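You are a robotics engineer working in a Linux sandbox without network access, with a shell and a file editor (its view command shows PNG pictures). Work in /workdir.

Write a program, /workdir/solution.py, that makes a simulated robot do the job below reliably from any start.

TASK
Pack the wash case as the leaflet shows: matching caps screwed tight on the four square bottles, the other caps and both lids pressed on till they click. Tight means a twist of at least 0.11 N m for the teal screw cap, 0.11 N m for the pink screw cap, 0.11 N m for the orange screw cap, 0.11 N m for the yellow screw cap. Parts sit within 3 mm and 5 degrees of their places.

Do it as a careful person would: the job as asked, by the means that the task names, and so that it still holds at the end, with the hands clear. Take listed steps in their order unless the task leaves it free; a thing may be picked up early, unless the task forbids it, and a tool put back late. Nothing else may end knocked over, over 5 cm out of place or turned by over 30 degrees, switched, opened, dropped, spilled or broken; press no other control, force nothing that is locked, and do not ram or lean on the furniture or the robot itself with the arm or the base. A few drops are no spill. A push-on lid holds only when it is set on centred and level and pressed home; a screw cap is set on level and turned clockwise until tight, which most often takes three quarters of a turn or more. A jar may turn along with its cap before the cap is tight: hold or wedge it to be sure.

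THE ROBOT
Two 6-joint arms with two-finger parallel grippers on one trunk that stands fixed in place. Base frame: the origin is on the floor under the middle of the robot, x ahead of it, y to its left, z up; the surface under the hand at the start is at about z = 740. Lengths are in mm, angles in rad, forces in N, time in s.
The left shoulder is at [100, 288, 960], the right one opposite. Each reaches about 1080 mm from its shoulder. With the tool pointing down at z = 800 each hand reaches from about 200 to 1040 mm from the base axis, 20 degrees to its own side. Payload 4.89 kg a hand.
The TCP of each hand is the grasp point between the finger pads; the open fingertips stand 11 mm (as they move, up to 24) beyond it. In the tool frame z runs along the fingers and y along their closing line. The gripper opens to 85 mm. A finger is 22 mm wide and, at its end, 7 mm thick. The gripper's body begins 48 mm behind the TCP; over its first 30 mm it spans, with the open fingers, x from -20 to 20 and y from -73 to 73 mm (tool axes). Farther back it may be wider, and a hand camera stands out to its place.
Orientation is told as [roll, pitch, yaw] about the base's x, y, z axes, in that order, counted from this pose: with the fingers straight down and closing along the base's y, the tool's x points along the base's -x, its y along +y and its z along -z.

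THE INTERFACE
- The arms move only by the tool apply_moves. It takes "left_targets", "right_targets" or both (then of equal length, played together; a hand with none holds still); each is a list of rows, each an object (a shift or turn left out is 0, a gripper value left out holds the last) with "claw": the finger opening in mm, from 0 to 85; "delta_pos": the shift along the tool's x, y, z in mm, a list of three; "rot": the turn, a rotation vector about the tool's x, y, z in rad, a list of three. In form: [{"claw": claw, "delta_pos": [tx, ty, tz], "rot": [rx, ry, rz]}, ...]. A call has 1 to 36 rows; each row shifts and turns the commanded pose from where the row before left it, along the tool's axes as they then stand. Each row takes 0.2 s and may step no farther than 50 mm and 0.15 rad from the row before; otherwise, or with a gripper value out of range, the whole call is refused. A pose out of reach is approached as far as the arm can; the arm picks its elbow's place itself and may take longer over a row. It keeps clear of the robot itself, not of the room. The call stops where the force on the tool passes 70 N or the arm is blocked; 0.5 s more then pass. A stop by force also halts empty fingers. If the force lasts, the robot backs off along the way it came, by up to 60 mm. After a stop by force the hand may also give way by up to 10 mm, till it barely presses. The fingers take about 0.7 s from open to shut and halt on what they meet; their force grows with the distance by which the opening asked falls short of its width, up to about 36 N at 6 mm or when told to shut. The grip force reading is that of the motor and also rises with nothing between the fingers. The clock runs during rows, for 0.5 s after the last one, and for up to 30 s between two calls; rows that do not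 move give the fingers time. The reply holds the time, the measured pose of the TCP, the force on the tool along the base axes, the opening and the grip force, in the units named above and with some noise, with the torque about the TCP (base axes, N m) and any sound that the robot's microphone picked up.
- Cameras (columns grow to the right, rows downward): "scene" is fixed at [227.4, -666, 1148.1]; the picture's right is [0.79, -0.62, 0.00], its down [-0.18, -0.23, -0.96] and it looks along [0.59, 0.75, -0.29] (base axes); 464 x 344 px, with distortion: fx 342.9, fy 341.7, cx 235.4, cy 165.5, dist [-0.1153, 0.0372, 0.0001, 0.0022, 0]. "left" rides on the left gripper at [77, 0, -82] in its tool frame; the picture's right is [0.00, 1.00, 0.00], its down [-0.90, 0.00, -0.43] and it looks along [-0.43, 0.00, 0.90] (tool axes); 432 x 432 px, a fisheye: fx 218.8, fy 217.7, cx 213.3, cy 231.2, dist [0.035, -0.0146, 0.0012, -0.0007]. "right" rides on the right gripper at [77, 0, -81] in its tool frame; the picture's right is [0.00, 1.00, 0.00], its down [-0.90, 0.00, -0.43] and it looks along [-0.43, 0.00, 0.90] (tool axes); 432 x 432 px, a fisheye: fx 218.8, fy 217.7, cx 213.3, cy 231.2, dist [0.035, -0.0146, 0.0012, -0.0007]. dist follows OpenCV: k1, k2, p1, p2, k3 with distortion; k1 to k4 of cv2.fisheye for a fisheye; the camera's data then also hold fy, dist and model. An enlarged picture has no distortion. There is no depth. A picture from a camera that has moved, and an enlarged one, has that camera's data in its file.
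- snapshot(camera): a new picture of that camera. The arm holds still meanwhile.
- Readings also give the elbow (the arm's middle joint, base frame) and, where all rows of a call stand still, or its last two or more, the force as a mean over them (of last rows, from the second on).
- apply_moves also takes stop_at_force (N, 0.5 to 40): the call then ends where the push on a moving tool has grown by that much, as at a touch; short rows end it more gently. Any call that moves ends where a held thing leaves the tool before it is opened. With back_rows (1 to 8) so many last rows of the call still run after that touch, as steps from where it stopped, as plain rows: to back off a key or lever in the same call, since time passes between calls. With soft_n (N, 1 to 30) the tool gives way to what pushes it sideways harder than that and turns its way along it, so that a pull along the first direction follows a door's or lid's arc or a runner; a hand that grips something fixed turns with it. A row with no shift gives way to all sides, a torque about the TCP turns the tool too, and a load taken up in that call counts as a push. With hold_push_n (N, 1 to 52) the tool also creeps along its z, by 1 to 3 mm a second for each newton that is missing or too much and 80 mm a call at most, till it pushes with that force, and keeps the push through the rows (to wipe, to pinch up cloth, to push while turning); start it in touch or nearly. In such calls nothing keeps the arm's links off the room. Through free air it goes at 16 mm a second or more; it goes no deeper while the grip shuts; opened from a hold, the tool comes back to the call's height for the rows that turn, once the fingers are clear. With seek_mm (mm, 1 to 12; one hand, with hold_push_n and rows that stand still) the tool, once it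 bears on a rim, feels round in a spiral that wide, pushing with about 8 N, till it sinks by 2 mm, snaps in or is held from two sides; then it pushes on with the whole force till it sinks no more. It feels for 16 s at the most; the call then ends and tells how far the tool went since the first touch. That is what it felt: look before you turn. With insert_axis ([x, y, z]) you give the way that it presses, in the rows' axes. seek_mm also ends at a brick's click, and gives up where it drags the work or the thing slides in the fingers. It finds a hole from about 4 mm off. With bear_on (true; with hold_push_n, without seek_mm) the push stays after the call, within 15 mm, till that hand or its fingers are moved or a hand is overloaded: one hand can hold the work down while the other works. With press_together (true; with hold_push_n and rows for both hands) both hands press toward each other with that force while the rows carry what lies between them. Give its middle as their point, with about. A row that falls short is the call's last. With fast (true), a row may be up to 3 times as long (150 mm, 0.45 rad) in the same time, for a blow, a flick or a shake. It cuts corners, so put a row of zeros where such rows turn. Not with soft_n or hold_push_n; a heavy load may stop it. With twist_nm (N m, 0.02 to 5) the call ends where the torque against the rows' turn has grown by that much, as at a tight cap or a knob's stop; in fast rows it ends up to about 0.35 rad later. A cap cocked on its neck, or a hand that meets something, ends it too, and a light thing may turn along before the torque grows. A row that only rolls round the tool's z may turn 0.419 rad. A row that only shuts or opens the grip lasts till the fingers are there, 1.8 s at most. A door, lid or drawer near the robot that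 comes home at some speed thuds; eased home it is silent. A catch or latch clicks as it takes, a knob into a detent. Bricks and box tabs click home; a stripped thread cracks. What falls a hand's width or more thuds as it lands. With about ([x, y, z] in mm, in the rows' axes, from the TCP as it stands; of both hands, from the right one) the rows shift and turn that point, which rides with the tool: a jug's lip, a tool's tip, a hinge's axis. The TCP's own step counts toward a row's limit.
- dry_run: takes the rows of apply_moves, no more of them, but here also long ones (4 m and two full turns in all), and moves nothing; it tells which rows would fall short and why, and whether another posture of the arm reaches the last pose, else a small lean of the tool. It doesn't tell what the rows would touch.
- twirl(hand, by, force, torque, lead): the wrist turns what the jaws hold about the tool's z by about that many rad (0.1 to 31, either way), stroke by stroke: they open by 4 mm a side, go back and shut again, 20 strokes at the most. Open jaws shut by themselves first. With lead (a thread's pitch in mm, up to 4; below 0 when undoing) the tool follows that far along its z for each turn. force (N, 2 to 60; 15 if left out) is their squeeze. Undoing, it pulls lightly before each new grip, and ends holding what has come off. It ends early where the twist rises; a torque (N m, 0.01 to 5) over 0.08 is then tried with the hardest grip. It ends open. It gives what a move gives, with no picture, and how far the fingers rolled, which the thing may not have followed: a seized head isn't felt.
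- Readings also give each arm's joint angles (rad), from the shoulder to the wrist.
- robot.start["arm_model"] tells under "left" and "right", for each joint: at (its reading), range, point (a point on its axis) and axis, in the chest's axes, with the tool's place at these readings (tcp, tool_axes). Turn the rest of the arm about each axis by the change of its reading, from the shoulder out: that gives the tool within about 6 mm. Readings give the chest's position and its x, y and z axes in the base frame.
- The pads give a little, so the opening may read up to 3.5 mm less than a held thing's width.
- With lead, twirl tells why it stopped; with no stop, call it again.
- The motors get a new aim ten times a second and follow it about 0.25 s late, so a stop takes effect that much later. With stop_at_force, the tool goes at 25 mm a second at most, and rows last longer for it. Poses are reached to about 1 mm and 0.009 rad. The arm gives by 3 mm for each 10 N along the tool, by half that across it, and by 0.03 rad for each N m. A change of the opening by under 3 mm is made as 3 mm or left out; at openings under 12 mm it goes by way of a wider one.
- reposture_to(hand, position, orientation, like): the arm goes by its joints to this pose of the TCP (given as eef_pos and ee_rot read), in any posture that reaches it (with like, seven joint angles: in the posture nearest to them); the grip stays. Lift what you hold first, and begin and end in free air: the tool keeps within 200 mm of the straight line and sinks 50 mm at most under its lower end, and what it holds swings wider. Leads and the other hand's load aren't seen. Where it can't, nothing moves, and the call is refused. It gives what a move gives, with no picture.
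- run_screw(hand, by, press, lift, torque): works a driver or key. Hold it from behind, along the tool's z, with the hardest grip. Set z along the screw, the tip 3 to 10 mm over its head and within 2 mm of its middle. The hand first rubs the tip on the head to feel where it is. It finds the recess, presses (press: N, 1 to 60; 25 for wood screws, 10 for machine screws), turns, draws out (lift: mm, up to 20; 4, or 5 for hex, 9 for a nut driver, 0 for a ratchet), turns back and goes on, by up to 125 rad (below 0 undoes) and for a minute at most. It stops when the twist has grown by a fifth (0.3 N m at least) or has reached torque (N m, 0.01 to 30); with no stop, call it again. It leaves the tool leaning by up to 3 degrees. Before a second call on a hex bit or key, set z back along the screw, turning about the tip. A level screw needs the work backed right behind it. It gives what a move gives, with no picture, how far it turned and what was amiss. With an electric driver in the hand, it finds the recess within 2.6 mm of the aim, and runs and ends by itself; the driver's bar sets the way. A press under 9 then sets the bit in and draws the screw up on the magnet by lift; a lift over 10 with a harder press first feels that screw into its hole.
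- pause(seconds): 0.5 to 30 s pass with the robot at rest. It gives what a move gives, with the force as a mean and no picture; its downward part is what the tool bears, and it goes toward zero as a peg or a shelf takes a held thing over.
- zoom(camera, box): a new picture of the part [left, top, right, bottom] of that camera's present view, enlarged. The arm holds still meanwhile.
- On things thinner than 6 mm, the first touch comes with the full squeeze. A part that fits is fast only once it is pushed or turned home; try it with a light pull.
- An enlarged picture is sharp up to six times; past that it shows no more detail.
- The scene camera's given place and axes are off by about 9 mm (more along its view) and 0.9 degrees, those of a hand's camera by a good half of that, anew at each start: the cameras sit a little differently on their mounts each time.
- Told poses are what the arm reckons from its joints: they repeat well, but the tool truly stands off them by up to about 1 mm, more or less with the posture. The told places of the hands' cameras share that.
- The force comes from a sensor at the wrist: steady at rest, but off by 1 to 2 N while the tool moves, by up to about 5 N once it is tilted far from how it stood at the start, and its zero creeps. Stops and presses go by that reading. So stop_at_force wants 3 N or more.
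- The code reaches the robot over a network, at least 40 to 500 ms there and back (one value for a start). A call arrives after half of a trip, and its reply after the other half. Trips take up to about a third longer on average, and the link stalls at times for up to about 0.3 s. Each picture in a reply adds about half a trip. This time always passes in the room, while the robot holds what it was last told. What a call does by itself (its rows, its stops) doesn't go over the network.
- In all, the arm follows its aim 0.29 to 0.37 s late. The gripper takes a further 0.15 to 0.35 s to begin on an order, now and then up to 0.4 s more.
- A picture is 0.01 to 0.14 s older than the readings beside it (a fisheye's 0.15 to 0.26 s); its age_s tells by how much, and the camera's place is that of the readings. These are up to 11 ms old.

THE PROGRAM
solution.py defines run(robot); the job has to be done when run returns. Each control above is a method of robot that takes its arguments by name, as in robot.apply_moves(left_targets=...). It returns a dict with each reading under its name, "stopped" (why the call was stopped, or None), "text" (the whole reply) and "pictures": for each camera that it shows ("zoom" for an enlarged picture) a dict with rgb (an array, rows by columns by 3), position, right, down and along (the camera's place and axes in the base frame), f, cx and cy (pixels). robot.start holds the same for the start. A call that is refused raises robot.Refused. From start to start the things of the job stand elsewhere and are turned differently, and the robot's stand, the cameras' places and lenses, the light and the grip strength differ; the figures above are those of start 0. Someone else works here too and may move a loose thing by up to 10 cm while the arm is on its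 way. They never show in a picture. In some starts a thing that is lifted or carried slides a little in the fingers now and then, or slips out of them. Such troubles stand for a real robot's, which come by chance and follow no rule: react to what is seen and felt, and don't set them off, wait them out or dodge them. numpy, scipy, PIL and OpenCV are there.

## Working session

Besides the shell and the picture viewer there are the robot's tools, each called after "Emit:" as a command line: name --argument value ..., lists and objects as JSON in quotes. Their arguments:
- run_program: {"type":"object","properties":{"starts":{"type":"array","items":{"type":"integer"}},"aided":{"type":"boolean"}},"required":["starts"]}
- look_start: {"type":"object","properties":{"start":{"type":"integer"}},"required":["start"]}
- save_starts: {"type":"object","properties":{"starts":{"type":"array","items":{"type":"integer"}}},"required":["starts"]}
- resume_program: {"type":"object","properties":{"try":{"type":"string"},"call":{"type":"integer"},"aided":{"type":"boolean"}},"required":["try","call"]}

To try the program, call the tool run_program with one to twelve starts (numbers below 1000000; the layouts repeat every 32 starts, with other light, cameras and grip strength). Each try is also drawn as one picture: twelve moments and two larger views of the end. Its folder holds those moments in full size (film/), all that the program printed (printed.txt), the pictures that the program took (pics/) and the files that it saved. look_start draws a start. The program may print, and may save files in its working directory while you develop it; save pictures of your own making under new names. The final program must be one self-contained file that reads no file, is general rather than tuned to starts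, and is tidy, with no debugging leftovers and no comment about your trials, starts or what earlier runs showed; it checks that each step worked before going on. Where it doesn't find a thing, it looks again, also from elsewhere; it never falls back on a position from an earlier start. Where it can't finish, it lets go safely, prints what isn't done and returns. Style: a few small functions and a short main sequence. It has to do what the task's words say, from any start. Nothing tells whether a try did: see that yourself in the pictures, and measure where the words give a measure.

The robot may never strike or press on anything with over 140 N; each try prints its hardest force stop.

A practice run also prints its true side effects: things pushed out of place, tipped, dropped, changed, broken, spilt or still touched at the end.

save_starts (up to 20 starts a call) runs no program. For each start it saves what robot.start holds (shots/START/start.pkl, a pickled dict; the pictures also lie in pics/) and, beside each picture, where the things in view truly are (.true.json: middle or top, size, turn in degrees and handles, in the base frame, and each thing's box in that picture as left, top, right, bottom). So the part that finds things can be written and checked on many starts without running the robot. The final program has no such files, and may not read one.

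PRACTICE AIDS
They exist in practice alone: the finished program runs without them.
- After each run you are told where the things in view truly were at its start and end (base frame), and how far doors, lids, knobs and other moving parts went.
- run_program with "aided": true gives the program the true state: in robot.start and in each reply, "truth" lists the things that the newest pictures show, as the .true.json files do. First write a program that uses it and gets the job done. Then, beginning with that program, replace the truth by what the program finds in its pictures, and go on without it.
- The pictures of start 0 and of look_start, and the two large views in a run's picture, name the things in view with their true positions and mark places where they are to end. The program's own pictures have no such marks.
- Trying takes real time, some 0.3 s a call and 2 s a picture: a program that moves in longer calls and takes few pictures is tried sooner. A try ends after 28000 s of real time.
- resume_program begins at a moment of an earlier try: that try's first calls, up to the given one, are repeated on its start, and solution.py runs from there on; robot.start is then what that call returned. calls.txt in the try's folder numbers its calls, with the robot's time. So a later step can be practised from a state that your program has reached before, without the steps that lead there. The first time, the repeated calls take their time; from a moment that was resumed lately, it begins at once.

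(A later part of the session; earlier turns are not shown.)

```bash
cd /workdir && cat src/d_arm.py src/e_scene.py src/f_looks.py
```

```text
# ---------------------------------------------------------------- the arms

class Arm:
    """One arm with its latest readings, its camera and the part that it holds."""

    def __init__(self, robot, side):
        self.robot, self.side, self.camera = robot, side, Camera()
        self.load, self.grip = None, None  # the grip is the tool's pose in the frame of the load
        self.heard = ''
        self.read(robot.start)
        self.first, self.lens = self.pose, robot.start['pictures'][side]
        self.lens_pose = inv(self.pose) @ told_pose(self.lens)
        self.rest = pose((400, 430 if side == 'left' else -500, 1050)) @ DOWN

    def read(self, reply):
        self.stand(pose(reply[f'{self.side}_eef_pos'], *reply[f'{self.side}_ee_rot'][::-1]) @ DOWN)
        self.opening = reply[f'{self.side}_width']
        self.heard += ' '.join(line for line in reply['text'].splitlines() if 'heard' in line)
        self.force, self.moment = (np.array(reply[f'{self.side}_{name}']) for name in ('contact_force', 'moment'))
        return reply['stopped']

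    def stand(self, tool):
        self.pose = tool
        if self.load:
            self.load.pose = tool @ inv(self.grip)

    def carried(self):
        """Points of the load in the tool's frame."""
        return self.load and moved(inv(self.grip), lattice(self.load.corners.min(0), self.load.corners.max(0), 20))

    def play(self, rows, **options):
        """Runs rows and returns why they were stopped, if they were."""
        for first in range(0, len(rows), 36):
            stopped = self.read(self.robot.apply_moves(**{f'{self.side}_targets': rows[first:first + 36]}, **options))
            if stopped and 'left the tool' in stopped:
                self.load = None
                raise Trouble('the part slipped out of the fingers')
            if stopped:
                return stopped
        return None

    def rows(self, *waypoints, shift=45, opening=None):
        """Rows through the waypoints that come to rest at each."""
        rows = []
        for start, goal in zip((self.pose, *waypoints), waypoints):
            tools = between(self.side, start, goal, shift)
            if np.abs(start - goal).max() > 1e-6:
                rows += [{'delta_pos': step[:3, 3].tolist(), 'rot': Rotation.from_matrix(step[:3, :3]).as_rotvec().tolist()}
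                         for step in inv(tools[:-1]) @ tools[1:]] + [{}, {}]
        return [row if opening is None else {**row, 'claw': float(min(opening, 85))} for row in rows]

    def move(self, *waypoints, **options):
        """Moves through free air."""
        stopped = self.play(self.rows(*waypoints, **options))
        if stopped or norm(self.pose[:3, 3] - waypoints[-1][:3, 3]) > 15:
            raise Trouble(f'the {self.side} arm did not get there: {stopped or "out of reach"}')

    def feel(self, goal, force=6, shift=5):
        """Moves slowly and tells whether something was touched."""
        return bool(self.play(self.rows(goal, shift=shift), stop_at_force=force))

    def lower(self, goal):
        if self.feel(goal, shift=10):
            raise Trouble('something is in the way')

    def claw(self, opening):
        self.play([{'claw': float(min(opening, 85))}])

    def view(self, picture):
        self.stand(told_pose(picture) @ inv(self.lens_pose))
        return View(picture, self.camera, self.pose, self.opening)

    def snapshot(self):
        return self.view(self.robot.snapshot(camera=self.side)['pictures'][self.side])

    def zoom(self, points):
        """An enlarged picture of the points, as far as the camera shows them."""
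        size = len(self.lens['rgb'])
        spots = pixels(self.lens, moved(inv(self.pose @ self.lens_pose @ self.camera.mount), points)).clip(0, size)
        half = np.clip(np.ptp(spots, axis=0).max() / 2 + 10, 36, 140)
        middle = np.clip((spots.min(0) + spots.max(0)) / 2, half, size - half)
        reply = self.robot.zoom(camera=self.side, box=[int(edge) for edge in np.r_[middle - half, middle + half]])
        return self.view(reply['pictures']['zoom'])


# ---------------------------------------------------------------- knowing where things are

SURVEY = {'left': [(560, 370), (800, 370), (800, 180), (560, 180), (560, -20), (800, -20)],
          'right': [(560, -220), (800, -220), (800, -20), (560, -20)]}
FIXED = (0.001,) * 6
ON_TABLE = (5, 5, 0.1, 0.001, 0.001)  # the slack of a thing at rest, but for its turn


class Scene:
    """The arms, and every thing where it was last seen."""

    def __init__(self, robot):
        self.arms = {side: Arm(robot, side) for side in SIDES}
        self.case, self.leaflet, self.parts = Case(), leaflet(), parts_in_order()
        self.table = Thing('table', [box(None, (200, -900, -50), (1400, 900, 0))])
        self.wall = Thing('wall', [box(None, (-200, 0, -50), (1400, 300, 900))])
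        self.clutter = Thing("another job's things", [box(None, (300, -400, 0), (1200, 0, 50))])
        self.wall.opaque = self.clutter.opaque = []
        self.table.pose, self.wall.pose = pose((0, 0, TABLE)), pose((0, 570, TABLE))

    def things(self, *but):
        return [thing for thing in (self.case, self.leaflet, self.wall, self.clutter, *self.parts)
                if thing.pose is not None and thing not in but]

    def obstacles(self, part):
        """What a hand that works on the part keeps away from, and what it merely must not touch."""
        near = [thing for thing in (self.case, part.host) if thing]
        return self.things(part, *near), [self.table, *near]

    def follow_case(self):
        for part in self.parts:
            if part.packed:
                part.pose = self.case.pose @ part.place

    def use(self, side):
        """The arm on that side, with the other one out of its way."""
        for arm in self.arms.values():
            if arm.side != side and norm(arm.pose - arm.rest) > 20:
                self.travel(arm, arm.rest, 85)
        return self.arms[side]

    def travel(self, arm, goal, opening=None):
        start = overhead(arm.pose, arm.carried(), 0)
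        way = route(arm.side, start, goal, opening or arm.opening, self.things(arm.load), arm.carried())
        if norm(way[0] - arm.pose) > 1 and opening:
            arm.move(way.pop(0))
        arm.move(*way, opening=opening)


def sweep(scene, side, spots):
    """Whole pictures from above the spots, with the camera turned outward."""
    arm, views = scene.use(side), []
    for spot in spots:
        scene.travel(arm, pose((*spot, 950), -SIDES[side] * PI / 2) @ DOWN, 85)
        views.append(arm.snapshot())
    return views


def find_case(scene, top):
    case = scene.case
    yaws = np.arange(72) * PI / 36
    if case.pose is not None:
        yaws = yaws[np.cos(yaws - np.arctan2(case.pose[1, 0], case.pose[0, 0])) > 0.3]
    score, case.pose = next(top.candidates(case, np.eye(4), yaws, 0), (0, case.pose))
    scene.follow_case()
    if score < 0.2 or fit(case, top.views, (*ON_TABLE, 0.1), [p for p in scene.parts if p.packed], 10) < 0.25:
        raise Trouble('the case is not to be seen')
    scene.follow_case()


def calibrate(scene, side):
    """Learns how the arm's camera is mounted from pictures of the case, taken from three sides at two heights."""
    arm, case, views = scene.use(side), scene.case, []
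    shoulder = np.array([60, 420 * SIDES[side]])
    way = case.centre[:2] - shoulder
    spot = shoulder + way * min(1, 875 / norm(way))
    tools = [pose((*spot, z), np.arctan2(way[1], way[0]) + turn * 2 * PI / 3) @ DOWN
             for z, turn in ((930, -1), (930, 0), (930, 1), (808, 1), (808, 0), (808, -1))]
    scene.travel(arm, tools[0], 85)
    for tool in tools:
        arm.move(tool)
        views.append(arm.zoom(moved(case.pose, case.corners)))
    for some, reach in (views[:3], 12), (views, 4):
        fit(case, some, (10, 10, 0.3, 0.002, 0.002, 0.1), reach=reach, calibrate=True)
    arm.camera.calibrated = min(fit(case, [view], FIXED, reach=1) for view in views) > 0.6
    if not arm.camera.calibrated:
        arm.camera.mount = np.eye(4)
        raise Trouble(f'the {side} camera could not be calibrated')


def rests(part, fallen):
    """(rest, yaws) for the ways in which the part may be found."""
    ways = [(resting(part, (0, 0, 1)), np.arange(0, 2 * PI / part.repeats, PI / 12) if part.repeats else [0])]
    if fallen or 'tube' in part.name:
        ways += [(resting(part, up), np.arange(24) * PI / 12) for up in [(1, 0, 0), (0, 1, 0)][:1 + (part.repeats == 2)]]
    return ways


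def slack(part):
    upright_and_round = not part.repeats and abs(part.pose[2, 2]) > 0.9
    return (*ON_TABLE, 0.001 if upright_and_round else 0.3)


def sightings(scene, top, part, prior, fallen):
    """(merit, part, pose) for the likeliest places of the part."""
    found = []
    for place in part.doubted:
        prior = prior - 0.4 * (norm(top.ground(0)[..., :2] - place[:2], axis=-1) < 12)
    for rest, yaws in rests(part, fallen):
        for _, (score, part.pose) in zip(range(4), top.candidates(part, rest, yaws, prior)):
            if score < 0.45 * max([merit for merit, *_ in found], default=0) - 0.35:
                break
            found.append((score + agreement(scene, top, part), part, part.pose))
    part.pose = None
    return found


def agreement(scene, top, part):
    """Fits the part to the nearest of the whole pictures and returns the share of its outline seen."""
    views = sorted(top.views, key=lambda view: norm(view.eye - part.centre))[:4]
    return fit(part, views, slack(part), [scene.case])


def stays(scene, top, part):
    """Whether the pictures show the part as it was left."""
    before = part.centre
    return (all(norm(before - place) > 5 for place in part.doubted) and agreement(scene, top, part) > 0.4
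            and norm(part.centre - before) < 5)


def find_parts(scene, top, fallen):
    """Gives each missing part the best of its sightings that no likelier one stands on; the white ones come last."""
    lost = [part for part in scene.parts if not part.packed and (part.pose is None or not stays(scene, top, part))]
    for part in lost:
        part.pose = None
    lid = scene.parts[-1]
    for group in [lid], [p for p in lost if not p.pale and p is not lid], *([p] for p in lost[::-1] if p.pale):
        taken = top.footprint(scene.things(scene.clutter), 6) | ~top.tabletop() | (top.xs < 360)[:, None]
        prior = -2 * taken - 0.6 * top.footprint([scene.clutter] * (scene.clutter.pose is not None), 0)
        found = [sighting for part in group if part in lost for sighting in sightings(scene, top, part, prior, fallen)]
        for merit, part, place in sorted(found, key=lambda sighting: -sighting[0]):
            body = moved(place, part.pieces[0].corners.mean(0))[:2]
            free = all(other.pose is None or other.distance(np.r_[body, TABLE + 12]) > 4 for other in group)
            if part.pose is None and merit > 0.5 and free:
                part.pose, part.facing_known = place, not part.hollow or (place[2, 2] > 0.9 and not fallen)
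        if scene.clutter.pose is None and lid.pose is not None:
            scene.clutter.pose = pose((0, lid.centre[1] - 85, TABLE))  # they lie beyond the clear lid


def survey(scene, fallen=False):
    """Looks over the whole table and finds the wall, the case, the leaflet and every loose part."""
    right, left = sweep(scene, 'right', SURVEY['right']), sweep(scene, 'left', SURVEY['left'][::-1])
    edge, seen = table_edge(left[-2:])
    if edge is None:
        scene.wall.pose[1, 3] = seen
        left += sweep(scene, 'left', [(x, seen - 200) for x in (560, 800)])
        edge, seen = table_edge(left[-2:])
    scene.wall.pose[1, 3] = edge or seen
    if scene.case.pose is None:
        learn_wood(left)
        learn_wood(right)
    top = TopView(left + right)
    find_case(scene, top)
    for side in SIDES:
        if not scene.arms[side].camera.calibrated:
            calibrate(scene, side)
            top = TopView(left + right)
    x, y, _ = top.ground(0).transpose(2, 0, 1)
    prior = np.where((x > 800) & (y > -250), 0, -2)
    _, scene.leaflet.pose = next(top.candidates(scene.leaflet, np.eye(4), (-0.1, 0, 0.1), prior), (0, None))
    find_parts(scene, top, fallen)


# ---------------------------------------------------------------- close looks

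SEEN = 0.3  # the share of its outline that a thing must show
BEARS = {'pocket': 8, 'screw': 9, 'snap': 4}  # how far over its place a part that has gone in may come to bear


def coloured(part):
    """The corners of what a picture shows of the part."""
    return moved(part.pose, np.vstack([piece.corners for piece in part.pieces if piece.colour]))


def look_at(scene, arm, part, reach):
    """Places a loose part exactly by a close picture."""
    before, view = part.pose, arm.zoom(coloured(part))
    if fit(part, [view], slack(part), scene.things(part), reach) < SEEN:
        part.pose = before
        part.doubted.append(part.centre)
        raise Trouble('it is not where it was seen')
    return view


def viewpoint(scene, ends):
    """(side, tool, index): the pose from which a camera best faces one of the (point, outward direction) ends."""
    best, sight = (-np.inf,), np.array([-0.62, 0, 0.79])
    for (index, (point, outward)), (side, arm) in product(enumerate(ends), scene.arms.items()):
        tools = np.array([pose(yaw=yaw, pitch=pitch) @ DOWN
                          for yaw in np.arange(24) * PI / 12 for pitch in (-0.3, 0, 0.3, 0.6)])
        rays, eyes = tools[:, :3, :3] @ sight, tools[:, :3, :3] @ arm.lens_pose[:3, 3]
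        eyes_up = SAFE + 30 + eyes[:, 2] - point[2]
        tools[:, :3, 3] = point + rays * (eyes_up / rays[:, 2])[:, None] - eyes
        merit = -rays @ outward - 0.03 * effort(side, tools, 85, scene.things())
        for thing in scene.things():
            merit -= np.isfinite(thing.entry(point + 3 * outward, point - 200 * rays))
        best = max(best, (merit.max(), side, tools[merit.argmax()], index), key=lambda choice: choice[0])
    if not np.isfinite(best[0]):
        raise Trouble('it cannot be seen from near')
    return best[1:]


def find_open_end(scene, cap):
    """Looks into one end of a cap and turns its model over if the open end is the other one."""
    axis = cap.pose[:3, 2]
    side, tool, top = viewpoint(scene, [(cap.pose[:3, 3], -axis), (cap.pose[:3, 3] + cap.height * axis, axis)])
    arm = scene.use(side)
    scene.travel(arm, tool, 85)
    view = look_at(scene, arm, cap, 6)
    if (hollowness(view, cap, top * cap.height) > 0.25) == top:
        cap.pose = cap.pose @ pose((0, 0, cap.height), roll=PI)
    cap.facing_known = True


def look_at_grip(scene, arm, part, grip):
    """Measures the grip on a part that still rests where it was taken; the pads have about centred and squared it."""
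    off = inv(arm.pose) @ part.pose @ grip
    part.pose = arm.pose @ nudge((off[0, 3], 0, off[2, 3], 0, off[0, 2], 0)) @ inv(grip)
    level, view = pose(yaw=coordinates(arm.side, arm.pose)[3]), arm.zoom(coloured(part))
    if fit(part, [view], (1, 1, 0.05, 0.001, 0.001, 0.005), scene.things(part), 3, level) < SEEN / 2:
        raise Trouble('it is not to be seen in the fingers')
    arm.grip = inv(part.pose) @ arm.pose


def check(scene, part, view, usual, unusual, axes=np.eye(4)):
    """Fits the part within its usual slack, unless it shows clearly better farther off; returns the share seen."""
    start, others = part.pose, scene.things(part)
    near, near_pose, near_corners = fit(part, [view], usual, others, 2, axes), part.pose, coloured(part)
    part.pose = start
    far = fit(part, [view], unusual, others, 8, axes)
    if far < near + 0.2 or norm(coloured(part) - near_corners, axis=1).max() < 1.5:
        part.pose = near_pose
    return max(near, far)


def look_in_hand(scene, arm, also=()):
    """Measures whether the load has slid in the fingers; the picture takes in the further points too."""
    part, view = arm.load, arm.zoom(np.vstack([coloured(arm.load), *also]))
    if check(scene, part, view, FIXED, (1, 0.3, 3, 0.001, 0.05, 0.001), arm.pose) < SEEN / 2:
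        raise Trouble('it is not to be seen in the fingers')
    arm.grip = inv(part.pose) @ arm.pose
    return view


def look_at_case(scene, view):
    """Places the case exactly by a picture and tells whether it is where it was."""
    case, before = scene.case, scene.case.pose
    there = fit(case, [view], (2, 2, 0.1, 0.001, 0.001, 0.015), scene.things(case), 4) > SEEN
    case.pose = case.pose if there else before
    scene.follow_case()
    return there


def search_case(scene, arm):
    """Finds the case again from around its last place."""
    spot = np.minimum(scene.case.centre[:2], (800, np.inf))
    views = []
    for yaw in -PI / 2, 0, PI / 2:
        scene.travel(arm, at_height(pose((*spot, 0), yaw) @ DOWN, 980))
        views.append(arm.snapshot())
    find_case(scene, TopView(views))


def surroundings(place, z):
    return moved(place, lattice((-45, -45, z), (45, 45, z), 90))


def offset_from_home(scene, arm, part):
    """How far from its place in the case a close picture shows the part; inf if it does not show it there."""
    part.pose = scene.case.pose @ part.place
    view = arm.zoom(np.vstack([coloured(part), surroundings(part.pose, FOAM - part.place[2, 3])]))
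    look_at_case(scene, view)
    part.pose = scene.case.pose @ part.place
    home, turn = part.centre, 0.03 if part.repeats else 0.001
    seen = check(scene, part, view, (0.5, 0.5, 0.1, 0.001, 0.001, turn), (0.5, 0.5, 5, 0.02, 0.02, turn))
    return norm(part.centre - home) if seen > SEEN + 0.1 else np.inf


def lies_at_home(scene, part):
    """Looks whether a part that was brought to the case before has stayed on its place there."""
    elsewhere, home = part.pose, scene.case.pose @ part.place
    part.pose = None
    side, tool, _ = viewpoint(scene, [(moved(home, (0, 0, part.height)), unit(np.array([-1, 0, 1.5])))])
    arm = scene.use(side)
    scene.travel(arm, tool, 85)
    there = offset_from_home(scene, arm, part) < BEARS[part.fixing]
    part.pose = part.pose if there else elsewhere
    return there
```

```bash
cd /workdir && cat src/g_work.py src/y_debug.py
```

```text
# ---------------------------------------------------------------- choosing what to do

def homes(scene, part, grip):
    """The poses in the case that the part can be given from that grip; caps need a hand that stands square."""
    lean = np.arccos(min(-grip[2, 2], 1))
    most = MOST_TILT if part.fixing == 'pocket' else 0.04 if part.fixing == 'screw' else 0.2
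    centred = part.fixing != 'screw' or norm(grip[:2, 3]) < 2
    return turned(scene.case.pose @ part.place, part.repeats) if lean < most and centred else []


def free_spots(scene, part):
    """Clear places on the table, near the part, from which an upright hand can take it home."""
    grip = pose((0, 0, part.tips + fingertip(30))) @ DOWN
    sides = [side for side in SIDES if best_target(scene, side, part, grip, homes(scene, part, grip))[0] < 12] or SIDES
    spots = lattice((420, -250, TABLE), (870, 470, TABLE), 30)
    gaps = np.min([thing.distance(spots + (0, 0, 10)) for thing in scene.things(part)], 0) - part.radius
    costs = np.min([strain(side, np.array([pose(spot + (0, 0, 160)) @ DOWN for spot in spots])) for side in sides], 0)
    costs += np.maximum(70 - gaps, 0) / 10 + norm(spots - part.centre, axis=1) / 200
    good = (spots[index] for index in np.argsort(costs) if np.isfinite(costs[index]) and gaps[index] > 15
            and any(best_target(scene, side, part, grip, turned(pose(spots[index]), 8))[0] < 4 for side in sides))
    return [spot for _, spot in zip(range(10), good)]


def rests_on_table(scene, spots, part, grip):
    """Poses on the spots that the part can be given from that grip; lying ones must suit the grip that follows."""
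    up = best_up(grip)
    targets = [target for spot in spots for target in turned(pose(spot) @ resting(part, up), 12)]
    if up[2] > 0.9 or not targets:
        return targets
    costs = np.min([reaching(side, np.array(targets) @ after, width(part, after) + 9, *scene.obstacles(part))
                    for after in grips(part, up) if best_up(after)[2] > 0.9 for side in SIDES], 0)
    return [target for target, cost in zip(targets, costs) if cost <= costs.min() + 1]


def best_target(scene, side, part, grip, targets):
    """(effort, target) for the easiest of the part's target poses."""
    if not targets:
        return np.inf, None
    costs = reaching(side, np.array(targets) @ grip, width(part, grip) + 8, *scene.obstacles(part),
                     moved(inv(grip), part.corners))
    return costs.min(), targets[costs.argmin()]


def pick_options(scene, part):
    """(effort, side, grip) for each way to take the part, the easiest first."""
    choices, options = list(grips(part, part.pose[2, :3])), []
    for side, across in product(SIDES, {round(width(part, grip)) for grip in choices}):
        chosen = [grip for grip in choices if round(width(part, grip)) == across]
        costs = reaching(side, part.pose @ np.array(chosen), across + 9, *scene.obstacles(part))
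        options += [(cost, side, grip) for cost, grip in zip(costs, chosen) if np.isfinite(cost)]
    return sorted(options, key=lambda option: option[0])


def easiest(scene, part, options, targets):
    """(side, grip) of the option that is easiest together with its best target among targets(grip), or None."""
    best, choice, tried = np.inf, None, set()
    for cost, side, grip in options:
        kind = side, round(width(part, grip)), *np.round(best_up(grip) @ grip[:3, :3], 1)
        if cost < best and kind not in tried:
            tried.add(kind)
            total = cost + best_target(scene, side, part, grip, targets(grip))[0]
            if total < best:
                best, choice = total, (side, grip)
    return choice


def choose_grip(scene, part):
    """(side, grip) for the way home; else to a spot where the part is more upright; else to any clear spot."""
    options = pick_options(scene, part)
    choice = easiest(scene, part, options, lambda grip: homes(scene, part, grip))
    spots = [] if choice else free_spots(scene, part)
    for some in [option for option in options if best_up(option[2])[2] > min(part.pose[2, 2] + 0.2, 0.9)], options:
        choice = choice or easiest(scene, part, some, lambda grip: rests_on_table(scene, spots, part, grip))
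    if not choice:
        raise Trouble('no hand can get at it')
    return choice


# ---------------------------------------------------------------- handling

MOST_TROUBLES = 10
TIGHT = 0.16  # N m; 0.11 is asked for


def take(scene, arm, part, grip):
    """Closes the fingers on the part, looking at it on the way down."""
    across = width(part, grip)
    scene.travel(arm, overhead(part.pose @ grip), 85)
    look_at(scene, arm, part, 6)
    arm.claw(across + 9)
    over = moved(part.pose, part.corners)[:, 2].max() + fingertip(across) + 8 - (part.pose @ grip)[2, 3]
    arm.lower(raised(part.pose @ grip, over))
    look_at(scene, arm, part, 3)
    arm.lower(raised(part.pose @ grip, over / 2))
    arm.lower(part.pose @ grip)
    arm.claw(0)
    if not -4.5 < arm.opening - across < 2:
        raise Trouble('the fingers did not close on it')
    look_at_grip(scene, arm, part, grip)


def release(arm):
    """Opens the fingers a little and draws the hand straight up."""
    part, arm.load = arm.load, None
    arm.claw(arm.opening + 8 if part is None else width(part, arm.grip) + 8)
    arm.move(overhead(arm.pose))


def set_aside(scene, arm):
    """Sets the load down on a clear spot of the table."""
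    part = arm.load
    targets = rests_on_table(scene, free_spots(scene, part), part, arm.grip)
    cost, target = best_target(scene, arm.side, part, arm.grip, targets)
    if not np.isfinite(cost):
        raise Trouble('there is no room to set it down')
    scene.travel(arm, overhead(target @ arm.grip, arm.carried()))
    with suppress(Trouble):
        look_in_hand(scene, arm)
    if not arm.feel(raised(target @ arm.grip, 8)):
        arm.feel(raised(target @ arm.grip, -4), 3, 1.5)
    release(arm)
    part.pose = target


def bring_over(scene, arm):
    """Carries the load over its place and returns the pose that it is to get in the case, or None."""
    part = arm.load
    for _ in range(3):
        cost, target = best_target(scene, arm.side, part, arm.grip, homes(scene, part, arm.grip))
        if not np.isfinite(cost):
            return None
        place = inv(scene.case.pose) @ target
        scene.travel(arm, overhead(target @ arm.grip, arm.carried()))
        view = look_in_hand(scene, arm, [moved(scene.case.pose, scene.case.corners)])
        if not look_at_case(scene, view):
            search_case(scene, arm)
        elif homes(scene, part, arm.grip):
            return place
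    raise Trouble('the case does not stay in its place')


def sink(arm, z, bears):
    """Lowers the load till it bears, at last feeling round for the way in; tells whether it got to within bears of z."""
    for force, seeking in (6, False), (10, False), (6, True):
        if seeking:
            arm.play([{}] * 4, hold_push_n=8, seek_mm=3, insert_axis=(-arm.pose[2, :3]).tolist())
        touched = arm.feel(at_height(arm.pose, z - 10), force, 2.5)
        if arm.pose[2, 3] - z < bears:
            return touched
    return False


def insert(scene, arm, place):
    """Lowers the load into its pocket or onto its neck till it bears."""
    part = arm.load
    below = [thing for thing in scene.parts if thing.packed] if part is scene.parts[-1] else [part.host or scene.case]
    depth = max(thing.pose[2, 3] + thing.height for thing in below) - TABLE - place[2, 3]
    for _ in range(3):
        arm.lower(raised(scene.case.pose @ place @ arm.grip, depth + 22))
        if not look_at_case(scene, look_in_hand(scene, arm, [surroundings(scene.case.pose @ place, depth)])):
            raise Trouble('the case has moved')
        goal = scene.case.pose @ place @ arm.grip
        arm.lower(raised(goal, depth + 12))
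        arm.lower(raised(goal, depth + 4))
        if sink(arm, goal[2, 3], BEARS[part.fixing]):
            return
        arm.move(raised(arm.pose, 4), at_height(arm.pose, goal[2, 3] + depth + 15))
    raise Trouble('it does not go in')


def screw(scene, arm, cap):
    """Runs the cap down its thread, and then turns it in small steps till the wrist reads the twist that it needs."""
    stopped = arm.read(arm.robot.twirl(hand=arm.side, by=25, force=25, torque=TIGHT, lead=4))
    if not stopped or arm.opening < width(cap, arm.grip):
        raise Trouble('it does not take hold')
    down = (scene.case.pose @ cap.place @ arm.grip)[2, 3] + 1
    arm.lower(at_height(arm.pose, down) @ pose(yaw=-0.4 * (posture(arm.side, arm.pose[None])[2][0] < -2)))
    unloaded = arm.moment[2]
    arm.claw(0)
    arm.play([{'rot': [0, 0, 0.008]}] * 30, twist_nm=TIGHT / 2)
    for _ in range(12):
        arm.play([{'rot': [0, 0, 0.006]}, {}, {}])
        if arm.moment[2] - unloaded > TIGHT:
            return
    raise Trouble('it does not get tight')


def press(arm):
    """Pushes harder and harder till the click is heard, and eases off again."""
    for force in 12, 20, 30, 40, 50:
        if not clicked(arm):
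            arm.play([{}] * 8, hold_push_n=force)
    arm.play([{}] * 8, hold_push_n=4)
    if not clicked(arm):
        raise Trouble('it does not click')


def clicked(arm):
    return 'snap' in arm.heard or 'click' in arm.heard


def set_in(scene, part):
    """Sets the part on its place, by way of the table if it has to be turned or passed to the other hand."""
    for _ in range(5):
        if part.pose is None:
            raise Trouble('it is not to be seen')
        if not part.facing_known:
            find_open_end(scene, part)
        side, grip = choose_grip(scene, part)
        arm = scene.use(side)
        take(scene, arm, part, grip)
        arm.load, arm.heard, part.brought, part.fixed = part, '', True, False
        arm.move(raised(arm.pose, 10), overhead(arm.pose, arm.carried()))
        place = bring_over(scene, arm)
        if place is not None:
            insert(scene, arm, place)
            arm.load = None
            return arm
        set_aside(scene, arm)
    raise Trouble('no grip on it will do')


def pack(scene, part):
    """Sets the part on its place unless it is there, makes it fast and looks whether it sits right."""
    if part.brought and lies_at_home(scene, part):
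        side, grip = choose_grip(scene, part)
        arm = scene.use(side)
        take(scene, arm, part, grip)
    else:
        arm = set_in(scene, part)
    if part.fixing == 'screw':
        screw(scene, arm, part)
    if part.fixing == 'snap' and not part.fixed:
        press(arm)
    part.fixed = True
    arm.claw(width(part, arm.grip) + 8)
    arm.move(overhead(arm.pose))
    if offset_from_home(scene, arm, part) > 3:
        raise Trouble('it does not sit in its place')
    part.packed = True
    scene.follow_case()


def let_go(scene):
    """Sets down what a hand holds and draws both hands up."""
    for arm in scene.arms.values():
        if arm.load:
            arm.move(overhead(arm.pose, arm.carried(), 1))
            set_aside(scene, arm)
        elif arm.pose[2, 3] < SAFE + 20:
            release(arm)


# ---------------------------------------------------------------- the job

def run(robot):
    scene, troubles = Scene(robot), 0
    left = list(scene.parts)
    while left and troubles < MOST_TROUBLES:
        try:
            let_go(scene)
            survey(scene, fallen=troubles > 0)
            while left:
                pack(scene, left[0])
                left.pop(0)
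        except (Trouble, robot.Refused) as trouble:
            troubles += 1
            print(f'{left[0].name}: {trouble}')
    with suppress(Trouble, robot.Refused):
        let_go(scene)
        for arm in scene.arms.values():
            scene.travel(arm, arm.first, 85)
    print('Not done: ' + ', '.join(part.name for part in left) if left else 'The wash case is packed.')


# ================================================================ DEBUG (not in the final program)
import pickle, time, traceback, sys
np.set_printoptions(suppress=True, precision=2, linewidth=200)
LOG, T0, TAG, SC = [], time.time(), ['start'], []
OUT = open('log.txt', 'w')
def say(*a):
    print('%4.0f' % (time.time() - T0), *a, file=OUT, flush=True)
_view = Arm.view
def _logged_view(self, picture):
    view = _view(self, picture)
    LOG.append(dict(tag=TAG[0], hand=self.side, pic=picture, pose=(self.pose[:3, 3], self.pose[:3, :3]), width=self.opening,
                    mount=self.camera.mount.copy(), wood=self.camera.wood.copy(), grip=self.grip, load=self.load and self.load.name,
                    things={t.name: t.pose for t in SC[0].things()}, fits=[]))
    view.entry, view.n = LOG[-1], len(LOG) - 1
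    return view
Arm.view = _logged_view
_init = Scene.__init__
def _logged_init(self, robot):
    _init(self, robot); SC.append(self)
Scene.__init__ = _logged_init
_fit = fit
def fit(thing, views, slack, others=(), reach=5.0, axes=np.eye(4), calibrate=False):
    before = thing.pose; c = thing.centre
    q = _fit(thing, views, slack, others, reach, axes, calibrate)
    who = sys._getframe(1).f_code.co_name
    if who == 'check': who = sys._getframe(2).f_code.co_name
    if who == '<genexpr>': say('   view q=%.2f' % q); return q
    if who != 'agreement' or sys._getframe(2).f_code.co_name == 'stays' and q < 0.5:
        turn = Rotation.from_matrix(thing.pose[:3, :3] @ before[:3, :3].T).as_rotvec()
        say('   FIT', who, thing.name, '#%d' % views[-1].n, 'q=%.2f' % q, 'd', (thing.centre - c) @ axes[:3, :3], 'deg', np.degrees(turn @ axes[:3, :3]), 'at', thing.centre.round(1))
        views[-1].entry['fits'].append((who, thing.name, before, thing.pose, q))
    return q
_hollowness = hollowness
def hollowness(view, cap, z):
    h = _hollowness(view, cap, z); say('   hollow', z, round(float(h), 2)); return h
_read = Arm.read
def _logged_read(self, reply):
    stopped = _read(self, reply)
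    who = [f.name for f in traceback.extract_stack()[:-1] if f.name not in ('play', '<module>', '_run', 'run', 'wrapper', 'pack')][-2:]
    extra = [l for l in reply['text'].splitlines() if l and not l.startswith(('left_', 'right_', 'time_s', 'chest', 'left joints', 'right joints'))]
    self.n = getattr(SC[0], 'n', 0) if SC else 0
    if stopped or 'heard' in reply['text'] or 'short' in reply['text'] or set(who) & {'screw', 'press', 'sink'}:
        say('  ', '>'.join(who), 't=%.1f' % reply['time_s'], self.side[0], self.pose[:3, 3], 'w', self.opening, 'F', self.force, 'Mz', self.moment[2], '|', ' '.join(extra)[:300])
    return stopped
Arm.read = _logged_read
def _traced(name):
    f = globals()[name]
    def wrapper(*a, **k):
        part = [x for x in a if isinstance(x, Part)]
        if name in ('pack', 'survey'):
            TAG[0] = part[0].name if part else name
        say('==' if name in ('pack', 'survey') else ' -', name, *[p.name for p in part])
        try:
            r = f(*a, **k)
        except Trouble as e:
            if name in ('pack', 'survey', 'let_go'): say('!! TROUBLE', TAG[0], e)
            raise
        if name == 'choose_grip': say('   grip', r[0], r[1][:3, 3], 'fingers', r[1][:3, 2], 'yaw', coordinates(r[0], part[0].pose @ r[1])[3:])
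        if name == 'survey': say('   mounts', [np.r_[a.camera.mount[:3, 3], 1000 * Rotation.from_matrix(a.camera.mount[:3, :3]).as_rotvec()] for a in SC[0].arms.values()])
        if name == 'survey': say('   found', [(p.name, None if p.pose is None else p.centre.round().astype(int).tolist()) for p in SC[0].parts if not p.packed], 'case', SC[0].case.centre)
        return r
    globals()[name] = wrapper
for _n in 'pack survey let_go choose_grip set_aside search_case find_open_end lies_at_home'.split():
    _traced(_n)
MOST_TROUBLES = 6
_run = run
def run(robot):
    try:
        _run(robot)
    except Exception:
        traceback.print_exc(); say('!! CRASH', traceback.format_exc())
    scene = SC[0]
    pickle.dump(LOG + [dict(tag='end', poses={t.name: t.pose for t in scene.things()}, t={t['name']: t for t in robot.start.get('truth', [])},
                            cams={s: (a.camera.mount, a.camera.wood) for s, a in scene.arms.items()})], open('log.pkl', 'wb'))
    say('END')
```

```bash
cd /workdir; grep -n "TROUBLE\|CRASH" runs/018_*/log.txt
```

```text
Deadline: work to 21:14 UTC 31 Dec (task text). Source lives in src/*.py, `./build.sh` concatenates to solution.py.
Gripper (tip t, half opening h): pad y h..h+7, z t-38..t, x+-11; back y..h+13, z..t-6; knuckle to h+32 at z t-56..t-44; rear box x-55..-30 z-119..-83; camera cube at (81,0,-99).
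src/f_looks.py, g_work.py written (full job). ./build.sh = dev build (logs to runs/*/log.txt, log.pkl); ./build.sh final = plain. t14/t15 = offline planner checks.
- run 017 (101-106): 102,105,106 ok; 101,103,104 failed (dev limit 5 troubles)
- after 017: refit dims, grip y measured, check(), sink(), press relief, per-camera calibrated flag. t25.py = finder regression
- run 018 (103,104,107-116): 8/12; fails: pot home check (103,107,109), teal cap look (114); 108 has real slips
runs/018_start103/log.txt:91: 279 !! TROUBLE teal screw cap it is not where it was seen
runs/018_start103/log.txt:199: 861 !! TROUBLE yellow screw cap it does not get tight
runs/018_start103/log.txt:262:1028 !! TROUBLE cream pot it does not sit in its place
runs/018_start103/log.txt:274:1067 !! TROUBLE cream pot it is not to be seen
runs/018_start103/log.txt:285:1106 !! TROUBLE cream pot it is not to be seen
runs/018_start103/log.txt:296:1148 !! TROUBLE cream pot it is not to be seen
runs/018_start107/log.txt:216: 998 !! TROUBLE cream pot it does not sit in its place
runs/018_start107/log.txt:228:1045 !! TROUBLE cream pot it is not to be seen
runs/018_start107/log.txt:239:1093 !! TROUBLE cream pot it is not to be seen
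runs/018_start107/log.txt:250:1145 !! TROUBLE cream pot it is not to be seen
runs/018_start107/log.txt:261:1193 !! TROUBLE cream pot it is not to be seen
runs/018_start107/log.txt:272:1238 !! TROUBLE cream pot it is not to be seen
runs/018_start108/log.txt:61: 205 !! TROUBLE shower gel bottle the part slipped out of the fingers
runs/018_start108/log.txt:245:1102 !! TROUBLE cream pot the part slipped out of the fingers
runs/018_start108/log.txt:384:1597 !! TROUBLE white pot lid it does not click
runs/018_start109/log.txt:118: 446 !! TROUBLE pink screw cap it is not where it was seen
runs/018_start109/log.txt:222: 951 !! TROUBLE cream pot it does not sit in its place
runs/018_start109/log.txt:234: 995 !! TROUBLE cream pot it is not to be seen
runs/018_start109/log.txt:245:1038 !! TROUBLE cream pot it is not to be seen
runs/018_start109/log.txt:256:1080 !! TROUBLE cream pot it is not to be seen
runs/018_start109/log.txt:267:1123 !! TROUBLE cream pot it is not to be seen
runs/018_start110/log.txt:92: 301 !! TROUBLE teal screw cap it is not where it was seen
runs/018_start112/log.txt:218: 952 !! TROUBLE cream pot it does not sit in its place
runs/018_start112/log.txt:233: 997 !! TROUBLE cream pot it is not where it was seen
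runs/018_start112/log.txt:247:1040 !! TROUBLE cream pot it is not where it was seen
runs/018_start112/log.txt:266:1098 !! TROUBLE cream pot it does not sit in its place
runs/018_start114/log.txt:91: 293 !! TROUBLE teal screw cap it is not where it was seen
runs/018_start114/log.txt:105: 341 !! TROUBLE teal screw cap it is not where it was seen
runs/018_start114/log.txt:119: 390 !! TROUBLE teal screw cap it is not where it was seen
runs/018_start114/log.txt:133: 441 !! TROUBLE teal screw cap it is not where it was seen
runs/018_start114/log.txt:147: 493 !! TROUBLE teal screw cap it is not where it was seen
runs/018_start114/log.txt:161: 549 !! TROUBLE teal screw cap it is not where it was seen
runs/018_start115/log.txt:216: 898 !! TROUBLE cream pot it does not sit in its place
runs/018_start115/log.txt:349:1281 !! TROUBLE white pot lid it does not sit in its place
runs/018_start115/log.txt:368:1336 !! TROUBLE white pot lid it does not sit in its place
```

```bash
cd /workdir && awk '/== pack yellow screw/{f=1} f{print} /== pack toothbrush/{exit}' runs/018_start103/log.txt | cut -c1-260 | head -90
```

```text
 720 == pack yellow screw cap
 720  - choose_grip yellow screw cap
 720    grip right [ 0.    0.   27.31] fingers [ 0.  0. -1.] yaw [ 0.79 -0.   -0.  ]
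 724    FIT look_at yellow screw cap #77 q=0.88 d [0.61 0.91 0.  ] deg [-0.  0.  0.] at [774.3   7.5 748.9]
 729    FIT look_at yellow screw cap #78 q=0.89 d [-0.36 -0.51  0.02] deg [0. 0. 0.] at [774.    7.  748.9]
 734    FIT look_at_grip yellow screw cap #79 q=0.89 d [0.49 0.58 0.  ] deg [ 0.    0.   -0.01] at [773.9   7.7 748.9]
 742    FIT look_in_hand yellow screw cap #80 q=0.98 d [ 0. -0.  0.] deg [ 0.  0. -0.] at [702.1 -79.  868.6]
 742    FIT look_in_hand yellow screw cap #80 q=0.98 d [ 0.21 -0.04  0.03] deg [ 0.    0.01 -0.  ] at [702.  -79.2 868.6]
 742    FIT look_at_case wash case #80 q=0.89 d [-0.34  0.34 -0.  ] deg [ 0.    0.   -0.04] at [657.6   2.4 753.9]
 744    FIT look_in_hand yellow screw cap #81 q=0.94 d [ 0. -0.  0.] deg [-0.  0. -0.] at [700.8 -79.2 849.5]
 744    FIT look_in_hand yellow screw cap #81 q=0.91 d [ 0.48 -0.03 -0.38] deg [ 0.    0.52 -0.  ] at [700.7 -79.7 849.8]
 745    FIT look_at_case wash case #81 q=0.86 d [-0.28  0.19 -0.  ] deg [0.01 0.   0.03] at [657.3   2.6 753.9]
 751    sink>feel t=662.3 r [701.3 -78.3 844.1] w 25.5 F [ 0.   0.6 -0.3] Mz 0.0 | stopped in row 5 (right hand): the force on the tool changed by as much as was asked; the commanded pose now lies on the row's line, as far along as the tool got
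 753    sink>feel t=664.2 r [701.2 -79.3 839.2] w 25.5 F [0.2 0.3 1.2] Mz -0.01 | stopped in row 6 (right hand): the force on the tool changed by as much as was asked; the commanded pose now lies on the row's line, as far along as the tool got
 825    _run_code>screw t=716.6 r [701.7 -80.2 833.9] w 39.1 F [ 0.6  0.6 -0.3] Mz 0.0 | fingers rolled: 11.956 strokes: 6 stopped: the twist at the wrist rose to the torque asked for
 828    screw>claw t=719.6 r [701.7 -80.1 833.9] w 25.8 F [ 0.5  0.4 -0.5] Mz 0.0 | 
 832    _run_code>screw t=722.8 r [701.5 -80.3 833.9] w 25.5 F [ 0.3 -0.1 -0.2] Mz 0.0 | stopped in row 12 (right hand): the torque grew by the amount asked; the commanded pose is now the measured one
 835    _run_code>screw t=724.2 r [701.5 -80.3 833.9] w 25.5 F [0.1 0.2 0. ] Mz 0.0 | 
 837    _run_code>screw t=725.6 r [701.4 -80.3 833.8] w 25.5 F [ 0.2  0.2 -0.4] Mz 0.08 | 
 840    _run_code>screw t=727.0 r [701.4 -80.3 833.8] w 25.5 F [ 0.3  0.1 -0.2] Mz 0.12 | 
 842    _run_code>screw t=728.3 r [701.3 -80.3 833.8] w 25.5 F [ 0.4 -0.1 -0.3] Mz 0.11 | 
 845    _run_code>screw t=729.7 r [701.2 -80.3 833.8] w 25.5 F [ 0.3 -0.1 -0.3] Mz 0.12 | 
 847    _run_code>screw t=731.1 r [701.2 -80.3 833.8] w 25.5 F [ 0.5  0.1 -0.3] Mz 0.12 | 
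 850    _run_code>screw t=732.5 r [701.2 -80.3 833.8] w 25.5 F [ 0.3  0.2 -0.2] Mz 0.11 | 
 852    _run_code>screw t=733.9 r [701.3 -80.3 833.8] w 25.5 F [ 0.4  0.1 -0.1] Mz 0.12 | 
 855    _run_code>screw t=735.3 r [701.2 -80.3 833.8] w 25.5 F [ 0.1  0.3 -0.2] Mz 0.12 | 
 857    _run_code>screw t=736.7 r [701.2 -80.3 833.8] w 25.5 F [ 0.3  0.4 -0.2] Mz 0.12 | 
 859    _run_code>screw t=738.1 r [701.2 -80.3 833.8] w 25.5 F [ 0.4 -0.1 -0.4] Mz 0.12 | 
 861    _run_code>screw t=739.5 r [701.  -80.2 833.7] w 25.5 F [ 0.5  0.6 -0.3] Mz 0.12 | 
 861 !! TROUBLE yellow screw cap it does not get tight
 861  - let_go
 864 == survey
 892    FIT find_case wash case #85 q=0.72 d [ 1.55 -1.78 -0.01] deg [ 0.   -0.   -1.16] at [657.6   2.2 753.9]
 893    FIT agreement yellow screw cap #87 q=0.45 d [-4.01 -1.03 -0.  ] deg [ 0. -0. -0.] at [696.5 -80.2 820.9]
 893    FIT agreement cream pot #87 q=0.40 d [-0.09  0.3   0.  ] deg [ 0. -0. -0.] at [777.4  83.3 761.8]
 896    mounts [array([  0.49,   5.42, -10.  ,   1.78,  -0.73,  -0.58]), array([ 2.89, -4.21, -7.14,  4.04,  4.01,  0.6 ])]
 896    found [('yellow screw cap', [697, -80, 821]), ('toothbrush', [802, 331, 785]), ('cream pot', [777, 83, 762]), ('spray bottle', [511, 334, 777]), ('soap case', [991, 264, 769]), ('lip balm', [508, 112, 771]), ('green tube cap', [819, 215, 751]), ('white
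 896 == pack yellow screw cap
 896  - lies_at_home yellow screw cap
 904    FIT look_at_case wash case #92 q=0.93 d [0.05 0.14 0.  ] deg [-0.    0.   -0.05] at [657.6   2.4 753.9]
 904    FIT offset_from_home yellow screw cap #92 q=0.88 d [ 0.31 -0.01  0.01] deg [ 0. -0.  0.] at [700.9 -79.  814.9]
 904    FIT offset_from_home yellow screw cap #92 q=0.94 d [-0.03 -0.01  0.48] deg [ 0.04 -0.05  0.  ] at [700.5 -79.  815.4]
 904  - choose_grip yellow screw cap
 905    grip left [ 0.   0.  27.3] fingers [ 0.  0. -1.] yaw [-0.89 -0.    0.  ]
 910    FIT look_at yellow screw cap #93 q=0.97 d [-0.84 -0.95  0.  ] deg [0. 0. 0.] at [700.  -80.  814.9]
 914    FIT look_at yellow screw cap #94 q=0.94 d [-0.53  0.12  0.01] deg [0. 0. 0.] at [699.5 -79.9 814.9]
 919    FIT look_at_grip yellow screw cap #95 q=0.96 d [ 1.08 -1.05  0.  ] deg [ 0.  0. -0.] at [699.1 -81.6 814.9]
 933    _run_code>screw t=821.3 l [699.6 -80.1 832.9] w 39.5 F [-0.5  0.1 -1.1] Mz 0.01 | fingers rolled: 0.244 strokes: 2 stopped: the twist at the wrist rose to the torque asked for
 936    screw>claw t=824.5 l [699.3 -79.9 833.7] w 25.5 F [ 0.   0.5 -0.8] Mz 0.0 | 
 939    _run_code>screw t=827.1 l [699.7 -79.8 833.7] w 25.5 F [ 0.2  0.6 -0.7] Mz 0.02 | stopped in row 10 (left hand): the torque grew by the amount asked; the commanded pose is now the measured one
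 941    _run_code>screw t=828.5 l [699.8 -79.7 833.6] w 25.5 F [ 0.3  0.6 -1.1] Mz 0.1 | 
 944    _run_code>screw t=829.9 l [699.8 -79.7 833.6] w 25.5 F [ 0.6  0.5 -1. ] Mz 0.09 | 
 946    _run_code>screw t=831.3 l [700.1 -79.7 833.7] w 25.5 F [ 0.1  0.9 -1.3] Mz 0.14 | 
 949    _run_code>screw t=832.7 l [700.2 -79.7 833.7] w 25.5 F [ 0.1  0.6 -1.1] Mz 0.15 | 
 951    _run_code>screw t=834.1 l [700.3 -79.7 833.6] w 25.5 F [ 0.1  0.3 -1.3] Mz 0.15 | 
 954    _run_code>screw t=835.5 l [700.3 -79.6 833.6] w 25.5 F [-0.3  0.4 -1.1] Mz 0.16 | 
 956    _run_code>screw t=836.9 l [700.3 -79.6 833.6] w 25.5 F [-0.4  0.6 -1. ] Mz 0.17 | 
 959    FIT look_at_case wash case #96 q=0.96 d [-0.21 -0.31  0.01] deg [-0.   -0.   -0.77] at [657.4   2.1 754. ]
 959    FIT offset_from_home yellow screw cap #96 q=1.00 d [ 0.26 -0.33  0.01] deg [0. 0. 0.] at [699.5 -80.2 814.9]
 959    FIT offset_from_home yellow screw cap #96 q=1.00 d [0.07 0.08 1.07] deg [0.01 0.08 0.  ] at [699.3 -79.8 816. ]
 959 == pack toothbrush
```

```bash
cd /workdir && ls runs/018_start103 && cat runs/018_start103/printed.txt | head -20 && python3 - <<'E'
import re,glob
for f in sorted(glob.glob('runs/01[678]_*/log.txt')):
    cur=None;out=[]
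    for l in open(f):
        if l[5:].startswith('== pack'):
            cur=l.split()[3]; 
            if 'screw' in l: out.append([cur[:2]])
        m=re.search(r'>screw t=.* Mz (\S+) \|(.*)',l)
        if m:
            r=re.search(r'rolled: (\S+)',l)
            out[-1].append('r%.1f'%float(r.group(1)) if r else str(round(float(m.group(1))*100)))
        m=re.search(r'look_at_case wash case.*deg \[(.*)\] at',l)
        if m and out and len(out[-1])>2 and not out[-1][-1].startswith('c'): out[-1].append('c'+m.group(1).split()[-1])
    print(f[5:18],' | '.join(' '.join(o) for o in out))
E
```

```text
calls.txt
film
film.png
log.pkl
log.txt
pics
printed.txt
solution.py
teal screw cap: it is not where it was seen
yellow screw cap: it does not get tight
cream pot: it does not sit in its place
cream pot: it is not to be seen
cream pot: it is not to be seen
cream pot: it is not to be seen
Not done: cream pot, spray bottle, soap case, lip balm, green tube cap, white pot lid, purple spray cap, clear lid
016_start100/ te r12.5 3 2 20 | pi r14.1 8 19 | or r12.5 0 10 10 20 | ye r14.2 2 17 16 24 c-0.02
016_start26/l te | te
017_start101/ te r12.3 2 3 16 21 | pi r12.7 0 1 12 20 | or r12.4 2 2 22 | ye r12.5 8 22 c-0.13
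017_start102/ te r12.7 1 15 16 21 | pi r12.5 3 18 | or r13.7 9 9 17 24 | ye r11.6 4 20 c-0.12
017_start103/ te r1.9 | te | te
017_start104/ te r12.6 8 16 21 | pi r12.3 8 20 | or r12.6 4 20 | ye r12.6 10 10 21 c-0.52
017_start105/ te r12.5 1 2 12 21 | pi r12.5 0 1 11 21 | or r12.5 2 13 19 | ye r12.2 0 0 13 20 c-0.15
017_start106/ te r11.6 5 4 18 | pi r14.7 8 21 | or r11.8 3 24 | ye r12.4 3 29 c-0.28
018_start103/ te | te r12.4 3 18 c0.14 | pi r12.4 1 1 11 17 c-0.07 | or r12.1 -1 -2 10 16 c0. | ye r12.0 0 0 8 12 11 12 12 11 12 12 12 12 12 | ye r0.2 2 10 9 14 15 15 16 17 c-0.77
018_start104/ te r12.5 9 8 21 c-0.01 | pi r12.6 5 4 15 20 c0.55 | or r12.4 5 30 c-0.81 | ye r12.4 1 13 13 24 c-0.07
018_start107/ te r12.5 -5 -4 8 15 15 15 16 c-0.17 | pi r12.4 1 20 c-0.06 | or r12.5 -2 -2 17 c-0.71 | ye r12.4 1 18 c-0.39
018_start108/ te r12.5 2 17 c-0.04 | pi r12.5 2 18 c-0.05 | or r12.1 4 16 c0.19 | ye r12.5 -3 7 7 10 12 11 12 13 16 c-0.
018_start109/ te r12.4 4 15 14 14 15 16 16 16 17 c0.01 | pi | pi r12.5 6 19 c-0.03 | or r12.3 5 27 c-0.04 | ye r12.3 2 15 16 21 c-0.07
018_start110/ te | te r11.6 -1 17 c-0.01 | pi r12.3 2 0 20 c0.01 | or r12.5 2 16 c0. | ye r12.5 3 9 15 c-0.
018_start111/ te r11.6 0 0 23 c0.06 | pi r12.3 -1 12 11 19 c-0.08 | or r12.3 0 11 12 19 c-2.31 | ye r11.9 1 16 c-0.02
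018_start112/ te r12.6 3 18 c0.06 | pi r12.3 3 21 c0.03 | or r12.7 1 0 10 21 c0.11 | ye r12.4 3 17 c-0.07
018_start113/ te r12.5 6 17 c0.07 | pi r12.6 -1 17 c0.01 | or r12.1 4 4 19 c0.04 | ye r12.1 5 16 c-0.04
018_start114/ te | te | te | te | te | te
018_start115/ te r11.6 8 22 c0.03 | pi r12.4 -1 14 14 20 c0.01 | or r11.9 4 20 25 c0.05 | ye r12.4 4 4 12 21 c-0.1
018_start116/ te r12.3 3 17 c-0.02 | pi r12.5 -2 5 5 18 c0.02 | or r11.9 0 -1 12 18 c0.01 | ye r12.5 4 17 c-0.01
```

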